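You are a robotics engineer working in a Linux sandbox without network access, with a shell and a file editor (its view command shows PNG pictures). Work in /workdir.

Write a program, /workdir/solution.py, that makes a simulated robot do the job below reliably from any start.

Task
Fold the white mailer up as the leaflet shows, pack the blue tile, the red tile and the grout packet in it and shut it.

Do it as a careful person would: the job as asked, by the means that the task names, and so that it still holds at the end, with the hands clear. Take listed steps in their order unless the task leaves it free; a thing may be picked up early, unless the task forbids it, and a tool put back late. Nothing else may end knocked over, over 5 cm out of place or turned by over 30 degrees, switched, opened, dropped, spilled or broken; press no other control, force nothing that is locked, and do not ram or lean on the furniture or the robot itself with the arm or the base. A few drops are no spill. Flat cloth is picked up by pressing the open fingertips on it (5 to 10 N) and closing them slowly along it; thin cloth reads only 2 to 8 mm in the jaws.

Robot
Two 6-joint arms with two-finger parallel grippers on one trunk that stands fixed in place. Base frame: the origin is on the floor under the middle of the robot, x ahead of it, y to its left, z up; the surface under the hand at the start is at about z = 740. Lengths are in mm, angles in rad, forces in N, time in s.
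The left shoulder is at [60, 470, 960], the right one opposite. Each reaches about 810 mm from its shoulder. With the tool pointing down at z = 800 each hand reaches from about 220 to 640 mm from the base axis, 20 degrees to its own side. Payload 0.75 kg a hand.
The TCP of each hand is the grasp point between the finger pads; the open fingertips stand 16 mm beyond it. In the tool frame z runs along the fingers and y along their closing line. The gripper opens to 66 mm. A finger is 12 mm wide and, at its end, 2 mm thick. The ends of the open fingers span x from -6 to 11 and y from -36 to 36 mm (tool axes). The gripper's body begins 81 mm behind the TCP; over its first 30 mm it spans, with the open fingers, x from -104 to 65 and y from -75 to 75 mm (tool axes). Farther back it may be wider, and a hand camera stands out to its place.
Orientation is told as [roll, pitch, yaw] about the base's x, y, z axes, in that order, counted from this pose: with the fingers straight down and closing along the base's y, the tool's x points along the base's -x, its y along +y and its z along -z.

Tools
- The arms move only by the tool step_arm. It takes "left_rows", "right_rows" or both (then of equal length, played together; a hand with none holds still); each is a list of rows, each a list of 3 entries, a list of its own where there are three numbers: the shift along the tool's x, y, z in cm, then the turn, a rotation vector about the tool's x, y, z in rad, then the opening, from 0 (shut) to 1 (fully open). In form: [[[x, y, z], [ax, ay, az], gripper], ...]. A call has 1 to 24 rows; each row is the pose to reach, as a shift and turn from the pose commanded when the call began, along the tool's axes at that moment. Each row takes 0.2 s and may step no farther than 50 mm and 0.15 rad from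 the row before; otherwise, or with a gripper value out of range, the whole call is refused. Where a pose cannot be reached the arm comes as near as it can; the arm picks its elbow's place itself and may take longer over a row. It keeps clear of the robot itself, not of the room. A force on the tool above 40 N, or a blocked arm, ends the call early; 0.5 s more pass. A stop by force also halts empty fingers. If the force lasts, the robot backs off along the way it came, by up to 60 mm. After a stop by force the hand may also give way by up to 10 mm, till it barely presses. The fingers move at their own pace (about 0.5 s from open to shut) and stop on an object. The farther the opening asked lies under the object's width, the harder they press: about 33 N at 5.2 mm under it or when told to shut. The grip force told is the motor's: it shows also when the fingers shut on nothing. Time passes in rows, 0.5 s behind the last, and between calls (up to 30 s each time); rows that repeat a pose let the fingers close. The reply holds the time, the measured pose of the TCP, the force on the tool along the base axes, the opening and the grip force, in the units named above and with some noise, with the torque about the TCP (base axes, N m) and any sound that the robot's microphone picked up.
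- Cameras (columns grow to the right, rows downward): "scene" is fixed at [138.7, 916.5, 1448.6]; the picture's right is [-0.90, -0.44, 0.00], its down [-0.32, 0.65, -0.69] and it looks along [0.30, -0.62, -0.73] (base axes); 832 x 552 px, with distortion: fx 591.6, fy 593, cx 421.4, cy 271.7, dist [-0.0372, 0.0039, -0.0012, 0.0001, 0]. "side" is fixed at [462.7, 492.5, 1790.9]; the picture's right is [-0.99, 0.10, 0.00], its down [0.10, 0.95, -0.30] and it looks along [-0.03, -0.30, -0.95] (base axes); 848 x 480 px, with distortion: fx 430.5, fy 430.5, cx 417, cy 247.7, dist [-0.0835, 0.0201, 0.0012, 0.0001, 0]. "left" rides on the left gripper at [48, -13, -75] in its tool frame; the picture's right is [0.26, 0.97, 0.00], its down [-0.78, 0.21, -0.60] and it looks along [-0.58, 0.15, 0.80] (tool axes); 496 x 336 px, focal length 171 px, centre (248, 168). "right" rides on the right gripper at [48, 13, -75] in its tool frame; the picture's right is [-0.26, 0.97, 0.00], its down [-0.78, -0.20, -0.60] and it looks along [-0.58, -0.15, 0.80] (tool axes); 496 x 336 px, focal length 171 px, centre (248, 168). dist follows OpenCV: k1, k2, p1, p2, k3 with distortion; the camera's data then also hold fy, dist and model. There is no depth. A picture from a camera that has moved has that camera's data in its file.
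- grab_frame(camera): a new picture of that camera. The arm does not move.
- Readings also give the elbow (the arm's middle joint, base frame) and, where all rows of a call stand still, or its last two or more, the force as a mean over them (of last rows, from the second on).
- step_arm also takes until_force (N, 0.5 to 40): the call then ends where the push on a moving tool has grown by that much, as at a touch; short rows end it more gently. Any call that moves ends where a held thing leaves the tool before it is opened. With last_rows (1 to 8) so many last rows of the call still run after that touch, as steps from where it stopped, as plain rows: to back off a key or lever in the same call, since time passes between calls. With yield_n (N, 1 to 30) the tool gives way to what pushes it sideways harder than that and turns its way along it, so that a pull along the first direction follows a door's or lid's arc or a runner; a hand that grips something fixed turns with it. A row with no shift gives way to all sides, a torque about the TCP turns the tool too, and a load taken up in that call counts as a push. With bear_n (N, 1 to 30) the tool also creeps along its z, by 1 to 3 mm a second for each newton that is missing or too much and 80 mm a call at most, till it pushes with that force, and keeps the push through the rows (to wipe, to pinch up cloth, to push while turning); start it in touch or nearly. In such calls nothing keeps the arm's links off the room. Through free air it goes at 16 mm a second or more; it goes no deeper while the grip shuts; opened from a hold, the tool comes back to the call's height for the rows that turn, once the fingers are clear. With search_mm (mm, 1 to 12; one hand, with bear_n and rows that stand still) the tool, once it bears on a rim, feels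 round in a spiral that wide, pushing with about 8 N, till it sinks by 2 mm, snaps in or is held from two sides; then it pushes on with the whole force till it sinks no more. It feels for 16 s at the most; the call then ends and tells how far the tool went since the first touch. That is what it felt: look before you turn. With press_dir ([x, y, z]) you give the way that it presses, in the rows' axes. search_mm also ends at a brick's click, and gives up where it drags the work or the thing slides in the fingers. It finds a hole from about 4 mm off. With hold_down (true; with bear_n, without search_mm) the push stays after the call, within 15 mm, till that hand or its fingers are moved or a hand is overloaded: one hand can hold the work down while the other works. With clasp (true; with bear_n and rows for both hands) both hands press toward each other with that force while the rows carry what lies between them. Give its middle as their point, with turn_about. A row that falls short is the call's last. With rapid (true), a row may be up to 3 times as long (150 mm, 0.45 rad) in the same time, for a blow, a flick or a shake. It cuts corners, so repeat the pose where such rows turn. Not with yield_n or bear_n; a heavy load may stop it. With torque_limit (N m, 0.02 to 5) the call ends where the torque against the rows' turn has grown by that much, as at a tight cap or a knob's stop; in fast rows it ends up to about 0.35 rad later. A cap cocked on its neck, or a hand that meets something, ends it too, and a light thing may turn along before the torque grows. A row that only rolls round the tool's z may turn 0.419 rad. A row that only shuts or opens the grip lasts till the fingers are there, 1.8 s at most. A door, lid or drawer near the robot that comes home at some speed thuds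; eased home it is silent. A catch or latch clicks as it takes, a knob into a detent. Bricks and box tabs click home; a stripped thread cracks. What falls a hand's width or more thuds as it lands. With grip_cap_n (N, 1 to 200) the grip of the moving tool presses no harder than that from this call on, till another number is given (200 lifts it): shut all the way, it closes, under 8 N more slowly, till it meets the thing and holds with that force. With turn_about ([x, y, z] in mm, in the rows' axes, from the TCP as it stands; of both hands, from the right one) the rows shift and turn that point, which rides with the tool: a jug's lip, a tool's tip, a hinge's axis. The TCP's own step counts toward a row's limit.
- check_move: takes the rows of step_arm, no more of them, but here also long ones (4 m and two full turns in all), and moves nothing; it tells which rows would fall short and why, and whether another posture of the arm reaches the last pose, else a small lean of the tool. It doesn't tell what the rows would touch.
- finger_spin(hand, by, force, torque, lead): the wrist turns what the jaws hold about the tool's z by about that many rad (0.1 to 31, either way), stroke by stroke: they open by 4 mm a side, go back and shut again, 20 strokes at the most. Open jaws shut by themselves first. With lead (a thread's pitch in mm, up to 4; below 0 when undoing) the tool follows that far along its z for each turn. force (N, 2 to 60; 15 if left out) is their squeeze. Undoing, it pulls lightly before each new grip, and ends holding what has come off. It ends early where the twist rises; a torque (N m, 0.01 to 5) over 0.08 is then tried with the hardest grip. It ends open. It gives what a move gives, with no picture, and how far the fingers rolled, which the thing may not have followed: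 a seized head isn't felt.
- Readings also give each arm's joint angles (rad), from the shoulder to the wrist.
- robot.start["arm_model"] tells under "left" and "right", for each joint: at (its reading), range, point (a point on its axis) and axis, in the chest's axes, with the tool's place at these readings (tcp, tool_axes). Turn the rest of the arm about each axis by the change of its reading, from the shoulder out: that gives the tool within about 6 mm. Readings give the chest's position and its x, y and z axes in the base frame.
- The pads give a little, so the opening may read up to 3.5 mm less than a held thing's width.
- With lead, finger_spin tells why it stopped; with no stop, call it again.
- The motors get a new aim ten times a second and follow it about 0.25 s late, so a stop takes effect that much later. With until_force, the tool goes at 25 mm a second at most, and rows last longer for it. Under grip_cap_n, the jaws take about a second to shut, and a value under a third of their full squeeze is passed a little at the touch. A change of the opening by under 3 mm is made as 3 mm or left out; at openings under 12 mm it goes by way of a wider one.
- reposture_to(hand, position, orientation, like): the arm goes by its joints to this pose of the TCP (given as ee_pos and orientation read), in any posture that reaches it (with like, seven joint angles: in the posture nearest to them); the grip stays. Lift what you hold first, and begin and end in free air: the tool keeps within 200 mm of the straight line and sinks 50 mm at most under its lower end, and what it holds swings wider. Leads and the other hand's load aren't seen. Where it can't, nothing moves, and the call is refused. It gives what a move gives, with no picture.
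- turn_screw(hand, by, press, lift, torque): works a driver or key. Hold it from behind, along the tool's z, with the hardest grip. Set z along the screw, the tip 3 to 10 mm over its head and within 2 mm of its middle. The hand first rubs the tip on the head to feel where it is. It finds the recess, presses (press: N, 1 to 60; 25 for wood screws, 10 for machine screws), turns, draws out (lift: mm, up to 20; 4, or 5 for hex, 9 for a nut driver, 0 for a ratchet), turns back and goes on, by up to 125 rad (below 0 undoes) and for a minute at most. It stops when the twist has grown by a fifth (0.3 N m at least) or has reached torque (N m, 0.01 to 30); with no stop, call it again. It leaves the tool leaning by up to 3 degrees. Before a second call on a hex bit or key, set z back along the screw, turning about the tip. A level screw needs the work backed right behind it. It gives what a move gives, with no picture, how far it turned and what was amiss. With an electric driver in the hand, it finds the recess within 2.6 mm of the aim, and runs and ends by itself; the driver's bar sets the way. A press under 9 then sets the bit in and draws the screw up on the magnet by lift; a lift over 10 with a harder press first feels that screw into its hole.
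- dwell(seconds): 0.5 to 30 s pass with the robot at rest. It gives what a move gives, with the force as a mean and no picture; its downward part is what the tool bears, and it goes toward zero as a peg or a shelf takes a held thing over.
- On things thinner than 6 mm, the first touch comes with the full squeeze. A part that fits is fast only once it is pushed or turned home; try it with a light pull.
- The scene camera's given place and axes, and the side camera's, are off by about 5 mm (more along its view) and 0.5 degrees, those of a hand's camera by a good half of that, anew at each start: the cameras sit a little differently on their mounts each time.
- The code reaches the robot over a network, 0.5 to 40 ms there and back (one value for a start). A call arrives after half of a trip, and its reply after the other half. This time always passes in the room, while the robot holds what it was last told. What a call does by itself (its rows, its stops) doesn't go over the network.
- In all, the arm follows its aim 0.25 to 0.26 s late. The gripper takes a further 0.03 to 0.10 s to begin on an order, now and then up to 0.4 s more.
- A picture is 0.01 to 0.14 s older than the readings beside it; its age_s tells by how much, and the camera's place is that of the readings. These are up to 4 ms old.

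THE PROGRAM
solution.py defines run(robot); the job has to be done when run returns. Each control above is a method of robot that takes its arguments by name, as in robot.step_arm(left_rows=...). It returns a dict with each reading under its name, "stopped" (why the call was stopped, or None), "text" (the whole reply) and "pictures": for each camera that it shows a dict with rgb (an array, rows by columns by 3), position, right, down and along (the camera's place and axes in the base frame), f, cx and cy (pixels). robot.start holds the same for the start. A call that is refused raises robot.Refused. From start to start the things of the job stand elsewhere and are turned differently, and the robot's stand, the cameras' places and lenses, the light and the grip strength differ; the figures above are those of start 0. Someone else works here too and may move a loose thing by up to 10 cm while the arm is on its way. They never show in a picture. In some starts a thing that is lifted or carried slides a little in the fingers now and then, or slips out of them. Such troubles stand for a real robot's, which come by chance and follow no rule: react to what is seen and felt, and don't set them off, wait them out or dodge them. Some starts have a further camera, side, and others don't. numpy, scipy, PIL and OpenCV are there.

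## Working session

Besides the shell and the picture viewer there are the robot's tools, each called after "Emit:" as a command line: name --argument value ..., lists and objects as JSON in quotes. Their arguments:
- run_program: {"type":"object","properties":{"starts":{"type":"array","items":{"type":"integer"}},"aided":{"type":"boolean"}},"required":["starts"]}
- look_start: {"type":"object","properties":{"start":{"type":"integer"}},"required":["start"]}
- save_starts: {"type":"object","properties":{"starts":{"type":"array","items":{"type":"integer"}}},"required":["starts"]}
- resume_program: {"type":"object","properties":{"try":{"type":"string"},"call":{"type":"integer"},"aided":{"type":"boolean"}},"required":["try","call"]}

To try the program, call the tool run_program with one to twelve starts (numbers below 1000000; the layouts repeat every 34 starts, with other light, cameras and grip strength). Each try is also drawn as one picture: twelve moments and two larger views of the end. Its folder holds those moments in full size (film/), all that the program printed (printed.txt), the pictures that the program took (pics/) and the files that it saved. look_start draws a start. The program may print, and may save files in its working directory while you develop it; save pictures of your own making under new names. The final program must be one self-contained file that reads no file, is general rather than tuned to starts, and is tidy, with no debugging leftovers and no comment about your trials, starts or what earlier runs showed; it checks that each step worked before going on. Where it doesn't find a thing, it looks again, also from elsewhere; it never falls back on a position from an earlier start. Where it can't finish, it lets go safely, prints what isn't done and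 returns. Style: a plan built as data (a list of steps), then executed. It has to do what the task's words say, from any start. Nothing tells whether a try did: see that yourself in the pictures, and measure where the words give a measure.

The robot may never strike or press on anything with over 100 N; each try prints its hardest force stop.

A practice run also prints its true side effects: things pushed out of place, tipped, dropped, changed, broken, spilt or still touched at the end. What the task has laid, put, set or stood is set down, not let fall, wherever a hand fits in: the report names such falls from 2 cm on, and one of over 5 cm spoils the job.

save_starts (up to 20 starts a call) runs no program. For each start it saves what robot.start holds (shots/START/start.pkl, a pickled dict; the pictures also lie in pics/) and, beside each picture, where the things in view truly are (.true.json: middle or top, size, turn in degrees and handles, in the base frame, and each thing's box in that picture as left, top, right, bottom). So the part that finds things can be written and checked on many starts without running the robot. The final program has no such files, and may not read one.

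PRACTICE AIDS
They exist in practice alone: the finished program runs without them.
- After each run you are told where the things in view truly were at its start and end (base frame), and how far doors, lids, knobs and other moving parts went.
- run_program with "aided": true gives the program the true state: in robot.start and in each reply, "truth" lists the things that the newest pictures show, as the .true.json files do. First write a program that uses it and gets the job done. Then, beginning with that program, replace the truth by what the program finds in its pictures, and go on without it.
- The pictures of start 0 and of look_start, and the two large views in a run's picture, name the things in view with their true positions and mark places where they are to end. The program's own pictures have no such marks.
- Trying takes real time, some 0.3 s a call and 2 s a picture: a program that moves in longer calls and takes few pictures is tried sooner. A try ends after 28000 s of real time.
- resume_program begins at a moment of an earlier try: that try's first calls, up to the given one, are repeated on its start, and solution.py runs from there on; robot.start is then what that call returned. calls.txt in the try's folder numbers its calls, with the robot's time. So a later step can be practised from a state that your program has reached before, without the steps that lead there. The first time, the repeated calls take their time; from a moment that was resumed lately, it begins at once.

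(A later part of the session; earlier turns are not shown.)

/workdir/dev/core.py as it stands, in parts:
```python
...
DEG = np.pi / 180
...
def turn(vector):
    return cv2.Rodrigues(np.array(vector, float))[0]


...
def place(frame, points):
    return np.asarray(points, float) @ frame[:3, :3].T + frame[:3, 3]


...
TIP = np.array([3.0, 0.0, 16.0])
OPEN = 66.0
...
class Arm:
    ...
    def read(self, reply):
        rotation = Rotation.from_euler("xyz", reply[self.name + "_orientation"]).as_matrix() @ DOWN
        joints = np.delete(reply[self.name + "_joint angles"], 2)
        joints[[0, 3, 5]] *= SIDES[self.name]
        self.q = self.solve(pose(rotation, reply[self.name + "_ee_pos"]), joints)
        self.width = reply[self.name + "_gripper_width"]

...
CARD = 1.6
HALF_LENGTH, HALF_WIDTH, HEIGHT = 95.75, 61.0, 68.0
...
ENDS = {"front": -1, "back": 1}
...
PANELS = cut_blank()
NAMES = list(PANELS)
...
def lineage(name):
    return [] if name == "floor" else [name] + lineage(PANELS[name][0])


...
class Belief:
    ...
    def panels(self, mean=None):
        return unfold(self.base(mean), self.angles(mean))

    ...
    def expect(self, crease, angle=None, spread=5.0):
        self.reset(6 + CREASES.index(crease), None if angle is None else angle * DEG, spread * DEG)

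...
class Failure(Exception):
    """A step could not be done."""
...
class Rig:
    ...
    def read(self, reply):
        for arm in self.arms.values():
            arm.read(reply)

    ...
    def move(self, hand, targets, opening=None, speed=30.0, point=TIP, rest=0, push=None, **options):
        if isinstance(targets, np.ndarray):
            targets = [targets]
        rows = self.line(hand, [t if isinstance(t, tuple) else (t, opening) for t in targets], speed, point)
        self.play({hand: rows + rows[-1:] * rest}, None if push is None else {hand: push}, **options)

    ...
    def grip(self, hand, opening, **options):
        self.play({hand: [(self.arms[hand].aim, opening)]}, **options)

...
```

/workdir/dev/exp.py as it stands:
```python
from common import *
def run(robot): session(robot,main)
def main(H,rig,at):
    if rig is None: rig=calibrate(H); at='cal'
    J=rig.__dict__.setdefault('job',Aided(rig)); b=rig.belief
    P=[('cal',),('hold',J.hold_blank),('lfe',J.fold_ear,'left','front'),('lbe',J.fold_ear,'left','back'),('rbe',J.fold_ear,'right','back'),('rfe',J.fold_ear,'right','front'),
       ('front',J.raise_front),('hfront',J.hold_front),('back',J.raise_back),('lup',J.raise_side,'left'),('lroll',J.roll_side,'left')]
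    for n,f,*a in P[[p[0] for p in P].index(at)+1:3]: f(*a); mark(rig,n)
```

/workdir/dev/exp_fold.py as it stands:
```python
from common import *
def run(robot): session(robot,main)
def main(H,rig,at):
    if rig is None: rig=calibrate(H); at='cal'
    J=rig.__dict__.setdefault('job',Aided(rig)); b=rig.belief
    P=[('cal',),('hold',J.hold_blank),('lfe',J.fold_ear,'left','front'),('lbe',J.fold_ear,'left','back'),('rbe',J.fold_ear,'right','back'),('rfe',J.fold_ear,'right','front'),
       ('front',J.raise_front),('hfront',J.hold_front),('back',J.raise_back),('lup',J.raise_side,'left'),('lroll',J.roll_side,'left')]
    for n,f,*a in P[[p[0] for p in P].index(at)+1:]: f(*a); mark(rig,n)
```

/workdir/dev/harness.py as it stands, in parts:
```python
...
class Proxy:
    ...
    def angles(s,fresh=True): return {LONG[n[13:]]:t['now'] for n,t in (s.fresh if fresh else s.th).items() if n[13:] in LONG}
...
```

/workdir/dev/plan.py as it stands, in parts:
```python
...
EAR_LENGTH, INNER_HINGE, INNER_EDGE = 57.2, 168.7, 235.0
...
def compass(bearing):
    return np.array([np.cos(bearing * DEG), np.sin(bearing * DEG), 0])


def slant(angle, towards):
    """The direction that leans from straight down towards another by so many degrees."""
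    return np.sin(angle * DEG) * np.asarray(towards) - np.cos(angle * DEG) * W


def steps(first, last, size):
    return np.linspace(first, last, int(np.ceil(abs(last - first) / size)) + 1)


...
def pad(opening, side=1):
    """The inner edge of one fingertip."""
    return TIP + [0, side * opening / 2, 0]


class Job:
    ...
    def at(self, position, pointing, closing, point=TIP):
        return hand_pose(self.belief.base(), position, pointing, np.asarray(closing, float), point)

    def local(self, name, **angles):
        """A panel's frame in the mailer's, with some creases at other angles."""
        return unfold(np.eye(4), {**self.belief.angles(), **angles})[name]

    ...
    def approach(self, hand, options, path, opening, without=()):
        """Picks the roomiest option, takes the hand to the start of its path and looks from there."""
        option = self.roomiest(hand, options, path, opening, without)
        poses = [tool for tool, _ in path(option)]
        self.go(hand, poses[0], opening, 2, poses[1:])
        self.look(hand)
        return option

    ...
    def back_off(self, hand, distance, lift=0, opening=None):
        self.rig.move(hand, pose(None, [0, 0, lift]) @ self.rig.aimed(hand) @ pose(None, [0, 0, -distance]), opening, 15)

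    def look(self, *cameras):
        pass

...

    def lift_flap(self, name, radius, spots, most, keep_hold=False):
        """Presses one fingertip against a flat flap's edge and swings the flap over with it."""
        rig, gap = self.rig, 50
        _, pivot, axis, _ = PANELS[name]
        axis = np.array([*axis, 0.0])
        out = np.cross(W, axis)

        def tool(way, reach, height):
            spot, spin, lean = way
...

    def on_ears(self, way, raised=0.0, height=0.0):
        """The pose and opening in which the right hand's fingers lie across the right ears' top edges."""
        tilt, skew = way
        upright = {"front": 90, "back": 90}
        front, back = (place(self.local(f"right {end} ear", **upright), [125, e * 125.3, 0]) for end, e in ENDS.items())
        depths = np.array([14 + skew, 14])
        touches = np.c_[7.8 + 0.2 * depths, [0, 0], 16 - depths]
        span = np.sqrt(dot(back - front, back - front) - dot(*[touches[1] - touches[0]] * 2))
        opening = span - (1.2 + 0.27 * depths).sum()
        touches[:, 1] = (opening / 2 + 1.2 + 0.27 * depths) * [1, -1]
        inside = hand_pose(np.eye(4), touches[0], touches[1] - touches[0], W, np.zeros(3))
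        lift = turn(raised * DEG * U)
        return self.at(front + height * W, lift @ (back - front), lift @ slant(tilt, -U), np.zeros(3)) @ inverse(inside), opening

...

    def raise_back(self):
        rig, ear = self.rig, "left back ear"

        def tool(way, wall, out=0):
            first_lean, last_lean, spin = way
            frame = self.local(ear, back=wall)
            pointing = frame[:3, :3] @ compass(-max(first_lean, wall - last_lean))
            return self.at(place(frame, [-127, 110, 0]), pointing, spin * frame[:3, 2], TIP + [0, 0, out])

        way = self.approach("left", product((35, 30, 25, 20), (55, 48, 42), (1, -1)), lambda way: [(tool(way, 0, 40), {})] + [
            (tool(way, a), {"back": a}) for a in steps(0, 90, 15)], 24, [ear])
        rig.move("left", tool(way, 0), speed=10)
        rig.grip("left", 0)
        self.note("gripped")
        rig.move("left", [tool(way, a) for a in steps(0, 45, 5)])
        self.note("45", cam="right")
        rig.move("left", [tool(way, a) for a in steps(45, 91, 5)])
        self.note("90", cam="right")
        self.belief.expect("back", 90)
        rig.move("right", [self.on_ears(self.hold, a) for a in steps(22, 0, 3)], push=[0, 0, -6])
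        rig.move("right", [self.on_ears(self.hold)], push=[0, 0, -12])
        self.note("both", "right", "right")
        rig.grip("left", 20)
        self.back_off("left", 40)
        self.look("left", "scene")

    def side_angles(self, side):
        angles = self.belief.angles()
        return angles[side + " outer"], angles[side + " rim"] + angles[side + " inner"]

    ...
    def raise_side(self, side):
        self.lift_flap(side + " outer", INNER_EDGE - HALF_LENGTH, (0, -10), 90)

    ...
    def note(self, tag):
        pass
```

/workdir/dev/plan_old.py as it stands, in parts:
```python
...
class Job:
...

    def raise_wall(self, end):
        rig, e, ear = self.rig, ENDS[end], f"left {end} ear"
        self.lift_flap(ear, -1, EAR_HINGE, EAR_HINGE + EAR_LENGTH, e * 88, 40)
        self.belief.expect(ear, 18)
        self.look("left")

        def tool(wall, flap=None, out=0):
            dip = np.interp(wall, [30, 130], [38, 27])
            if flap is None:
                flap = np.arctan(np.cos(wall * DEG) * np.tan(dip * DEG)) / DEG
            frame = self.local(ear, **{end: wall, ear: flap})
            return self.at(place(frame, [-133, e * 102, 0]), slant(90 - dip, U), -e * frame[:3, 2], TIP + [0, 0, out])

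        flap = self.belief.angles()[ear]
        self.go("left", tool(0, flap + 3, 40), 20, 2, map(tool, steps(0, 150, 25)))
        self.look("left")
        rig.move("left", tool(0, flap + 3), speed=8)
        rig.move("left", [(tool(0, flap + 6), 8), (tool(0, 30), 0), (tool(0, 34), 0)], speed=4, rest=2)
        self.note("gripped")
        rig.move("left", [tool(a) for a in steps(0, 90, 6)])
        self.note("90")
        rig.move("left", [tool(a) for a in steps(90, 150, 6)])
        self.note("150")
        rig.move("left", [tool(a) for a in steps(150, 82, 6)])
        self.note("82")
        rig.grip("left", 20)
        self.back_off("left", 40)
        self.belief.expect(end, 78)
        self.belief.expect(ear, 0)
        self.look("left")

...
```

```bash
cd /workdir; N=110 ./last 3 .9 | cut -c1-170
```

```text
11:23
40 resumed 022_start5 hold 0.6
40 chose 20 (np.int64(-78), -1, 0)
43 look (84/84) | T 388 224 741 -92 t0 
45 nipped at [-127.7  -77.5    1.4] miss [13.1 -0.5 -1.4] g 51.9 F [-16 -11  20] | T 388 224 741 -92 t0 
46 tipped at [-107.9  -77.8   26.7] miss [ 1.1 -0.2  1.3] g 49.9 F [ 0  0 -8] | T 387 223 741 -92 t0 
47 44 at [-102.6  -76.9   33.6] miss [ 0.5 -1.1  0.1] g 49.9 F [-1  0 -8] | T 387 223 741 -92 t0 
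49 53 at [-97.  -77.6  38.4] miss [ 0.4 -0.4  0.2] g 49.9 F [ 0  1 -7] | T 387 223 741 -92 t0 
51 62 at [-91.3 -77.9  42.4] miss [ 1.  -0.1  0.2] g 49.9 F [ 0  0 -8] | T 387 223 741 -92 t0 
53 72 at [-84.  -77.7  45.2] miss [ 0.6 -0.3  0.2] g 49.9 F [ 0 -1 -8] | T 387 223 741 -92 t0 
55 81 at [-77.5 -79.   46.3] miss [1.3 1.  0.9] g 49.9 F [-3 -5  0] | T 387 223 741 -92 t0 
57 90 at [-69.6 -78.   47.4] miss [ 0.8 -0.   0.3] g 49.9 F [-4 -6  1] | T 387 223 741 -92 t0 
59 99 at [-62.5 -77.8  46.7] miss [ 1.1 -0.2  0.3] g 49.9 F [-4 -6  2] | T 387 223 741 -92 t0 
60 109 at [-54.5 -77.8  45.6] miss [ 0.3 -0.2 -0.4] g 49.9 F [-4 -6  1] | T 387 223 741 -92 t0 
61 118 at [-47.8 -77.8  42.6] miss [ 0.5 -0.2 -0.4] g 49.9 F [-2 -2  2] | T 387 223 741 -92 t0 
62 127 at [-41.7 -78.6  37.9] miss [0.8 0.6 0.3] g 49.9 F [-4 -5  3] | T 387 223 741 -92 t0 
63 136 at [-35.5 -77.   32.8] miss [ 0.2 -1.   0.4] g 49.9 F [-5 -5  3] | T 387 223 741 -92 t0 
64 146 at [-30.4 -77.1  28. ] miss [-0.2 -0.9 -0.7] g 49.9 F [-4 -5  5] | T 387 223 741 -92 t0 
65 most at [-30.4 -77.1  28. ] miss [-0.2 -0.9 -0.7] g 49.9 F [-4 -5  5] | T 387 223 741 -92 t0 
68 look (100/100) | T 387 223 741 -92 t0 
  File " lift_flap:159 < fold_ear:162 < main:8 Failure('the left front ear did not come up')
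```

View /workdir/view/sheet.png

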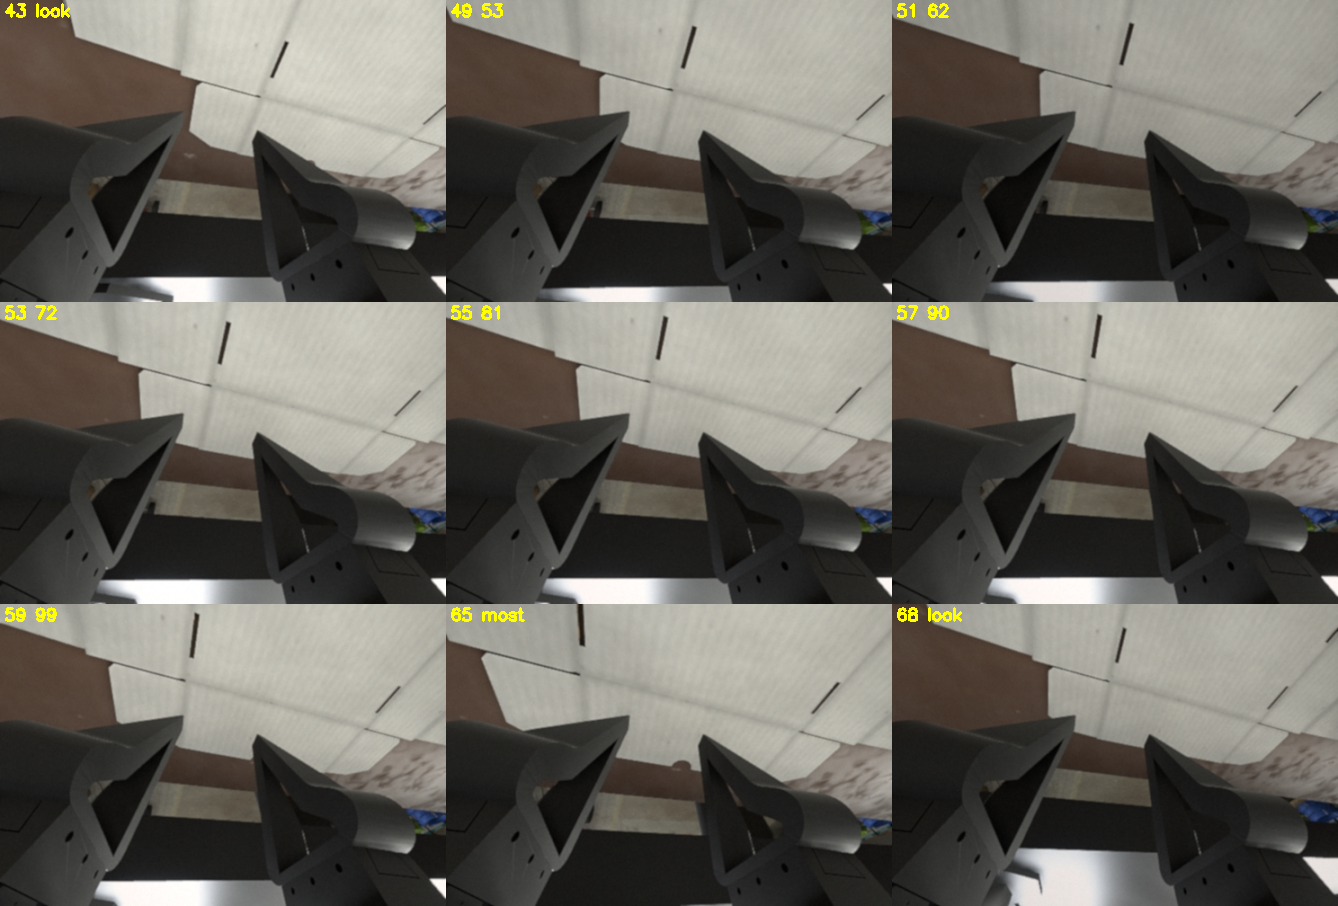

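```bash
cd /workdir/dev
python3 - <<'E'
s=open('plan.py').read()
a=s.index("    def lift_flap"); b=s.index("    def on_ears")
s=s[:a]+'''    def lying(self, *more):
        return [name for name, frame in self.belief.panels().items() if frame[2, 2] > 0.9] + list(more)

    def tip_flap(self, name, radius, spots, most):
        """Stands one fingertip on a flat flap, nips its edge with the other and tips it up."""
        rig, hinge = self.rig, PANELS[name][1][0]
        s, short, nip = np.sign(hinge), radius < OPEN, 53

        def tool(way, angle, height=0.0):
            v, spin = way
            lift = turn(-s * angle * DEG * V)
            return self.at([hinge, v, height] + lift @ [s * (radius - 2), 0, 0], slant(angle * (1 if short else 1.3) - 1.3, -s * U * -1),
                           spin * s * U, pad(nip + 2.2, spin))

        way = self.approach("left", product(spots, (1, -1)), lambda way: [
            (tool(way, *key), {}) for key in ((0, 45), (0, 0), (most, 0))], OPEN, self.lying())
        rig.move("left", [tool(way, 0, 10), tool(way, 0, -1.2)], speed=6)
        rig.move("left", tool(way, 0, -1.2), push=-4 * W)
        rig.move("left", tool(way, 0, -1.2), nip, push=-4 * W)
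        self.note("nipped")
        with suppress(Slip):
            rig.move("left", [tool(way, a, -1.2) for a in np.r_[steps(0, most, 250 / radius), steps(most, 0.7 * most, 3)]],
                     push=-4 * W if short else -6 * s * U)
        self.note("tipped")
        rig.grip("left", OPEN)
        self.back_off("left", 45)
        self.belief.expect(name, 0.55 * (most - 8))
        self.look("left")
        if self.belief.angles()[name] < 5:
            raise Failure(f"the {name} did not come up")

    def swing_flap(self, name, radius, spots, most):
        """Puts one finger behind a flap's raised edge and swings the flap over."""
        rig, gap, hinge, first = self.rig, 40, PANELS[name][1][0], self.belief.angles()[name]
        s, bite = np.sign(hinge), min(radius * np.sin(first * DEG) - 2, 12)

        def tool(way, angle, clear=0.0, height=0.0):
            v, spin, lean = way
            a, b, depth = angle * DEG, max(angle, 72) * DEG, np.interp(angle, [60, 90], [bite, 12])
            reach = radius * np.cos(a) - depth * np.cos(b) + CARD / 2 * np.sin(a) + clear
            rise = radius * np.sin(a) - depth * np.sin(b) + height
            return self.at([hinge + s * reach, v, rise], turn(lean * DEG * np.interp(angle, [30, 60], [0, 1]) * U) @ slant(12, -s * U),
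                           spin * s * U, pad(gap, spin))

        way = self.approach("left", product(spots, (1, -1), (0, 20)), lambda way: [(tool(way, first, 6, 40), {})] + [
            (tool(way, a), {name: a}) for a in steps(first, most, 30)], gap, self.lying(*(n for n in NAMES if name in lineage(n))))
        rest = 0.55 * (most - 8)
        rig.move("left", [tool(way, first, 6)] + [tool(way, a) for a in steps(first, 50, 6)], speed=8)
        self.note("50")
        rig.move("left", [tool(way, a) for a in steps(50, most, 8)])
        self.note("most")
        rig.move("left", [tool(way, a) for a in steps(most, rest - 10, 8)] + [tool(way, rest - 10, 2, 35)], speed=15)
        self.belief.expect(name, rest)
        self.look("left")
        if self.belief.angles()[name] < rest / 2:
            raise Failure(f"the {name} did not come up")

    def fold_ear(self, side, end):
        ear, spots = f"{side} {end} ear", ENDS[end] * np.array([88, 78, 100])
        self.tip_flap(ear, EAR_LENGTH, spots, 40)
        self.swing_flap(ear, EAR_LENGTH, spots, 146)

'''+s[b:]
s=s.replace("-s * U * -1","s * U")
a=s.index("    def raise_back"); b=s.index("    def side_angles")
s=s[:a]+'''    def raise_wall(self, end):
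        rig, e, ear = self.rig, ENDS[end], f"left {end} ear"

        def tool(way, wall, out=0):
            first_lean, last_lean, spin = way
            frame = self.local(ear, **{end: wall})
            pointing = frame[:3, :3] @ compass(-e * max(first_lean, wall - last_lean))
            return self.at(place(frame, [-127, e * 110, 0]), pointing, spin * frame[:3, 2], TIP + [0, 0, out])

        way = self.approach("left", product((32, 22, 12, 0), (52, 42, 32), (1, -1)), lambda way: [(tool(way, 0, 40), {})] + [
            (tool(way, a), {end: a}) for a in steps(0, 90, 15)], 24, [ear])
        rig.move("left", tool(way, 0), speed=10)
        rig.grip("left", 0)
        self.note("gripped")
        rig.move("left", [tool(way, a) for a in steps(0, 45, 5)])
        self.note("45", cam="right")
        rig.move("left", [tool(way, a) for a in steps(45, 91, 5)])
        self.note("90", cam="right")
        self.belief.expect(end, 90)

    def hold_back(self):
        rig = self.rig
        rig.move("right", [self.on_ears(self.hold, a) for a in steps(22, 0, 3)], push=[0, 0, -6])
        rig.move("right", [self.on_ears(self.hold)], push=[0, 0, -12])
        self.note("both", "right", "right")
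        rig.grip("left", 20)
        self.back_off("left", 40)
        self.look("left", "scene")

'''+s[b:]
s=s.replace('''        self.lift_flap(side + " outer", INNER_EDGE - HALF_LENGTH, (0, -10), 90)''','''        self.tip_flap(side + " outer", INNER_EDGE - HALF_LENGTH, (0, -10), 24)
        self.swing_flap(side + " outer", INNER_EDGE - HALF_LENGTH, (0, -10), 90)''')
open('plan.py','w').write(s)
E
sed -i "s/('front',J.raise_front)/('front',J.raise_wall,'front')/; s/('back',J.raise_back)/('back',J.raise_wall,'back'),('hback',J.hold_back)/" exp_fold.py; cp exp_fold.py exp.py; grep -n "slant(angle" plan.py; grep -n "slant(roll" plan_old.py
```

```text
19:def slant(angle, towards):
131:            return self.at([hinge, v, height] + lift @ [s * (radius - 2), 0, 0], slant(angle * (1 if short else 1.3) - 1.3, s * U),
147:            return self.at([s * hinge, v, height], slant(roll, s * U), spin * s * U, pivot * [1, spin, 1])
```

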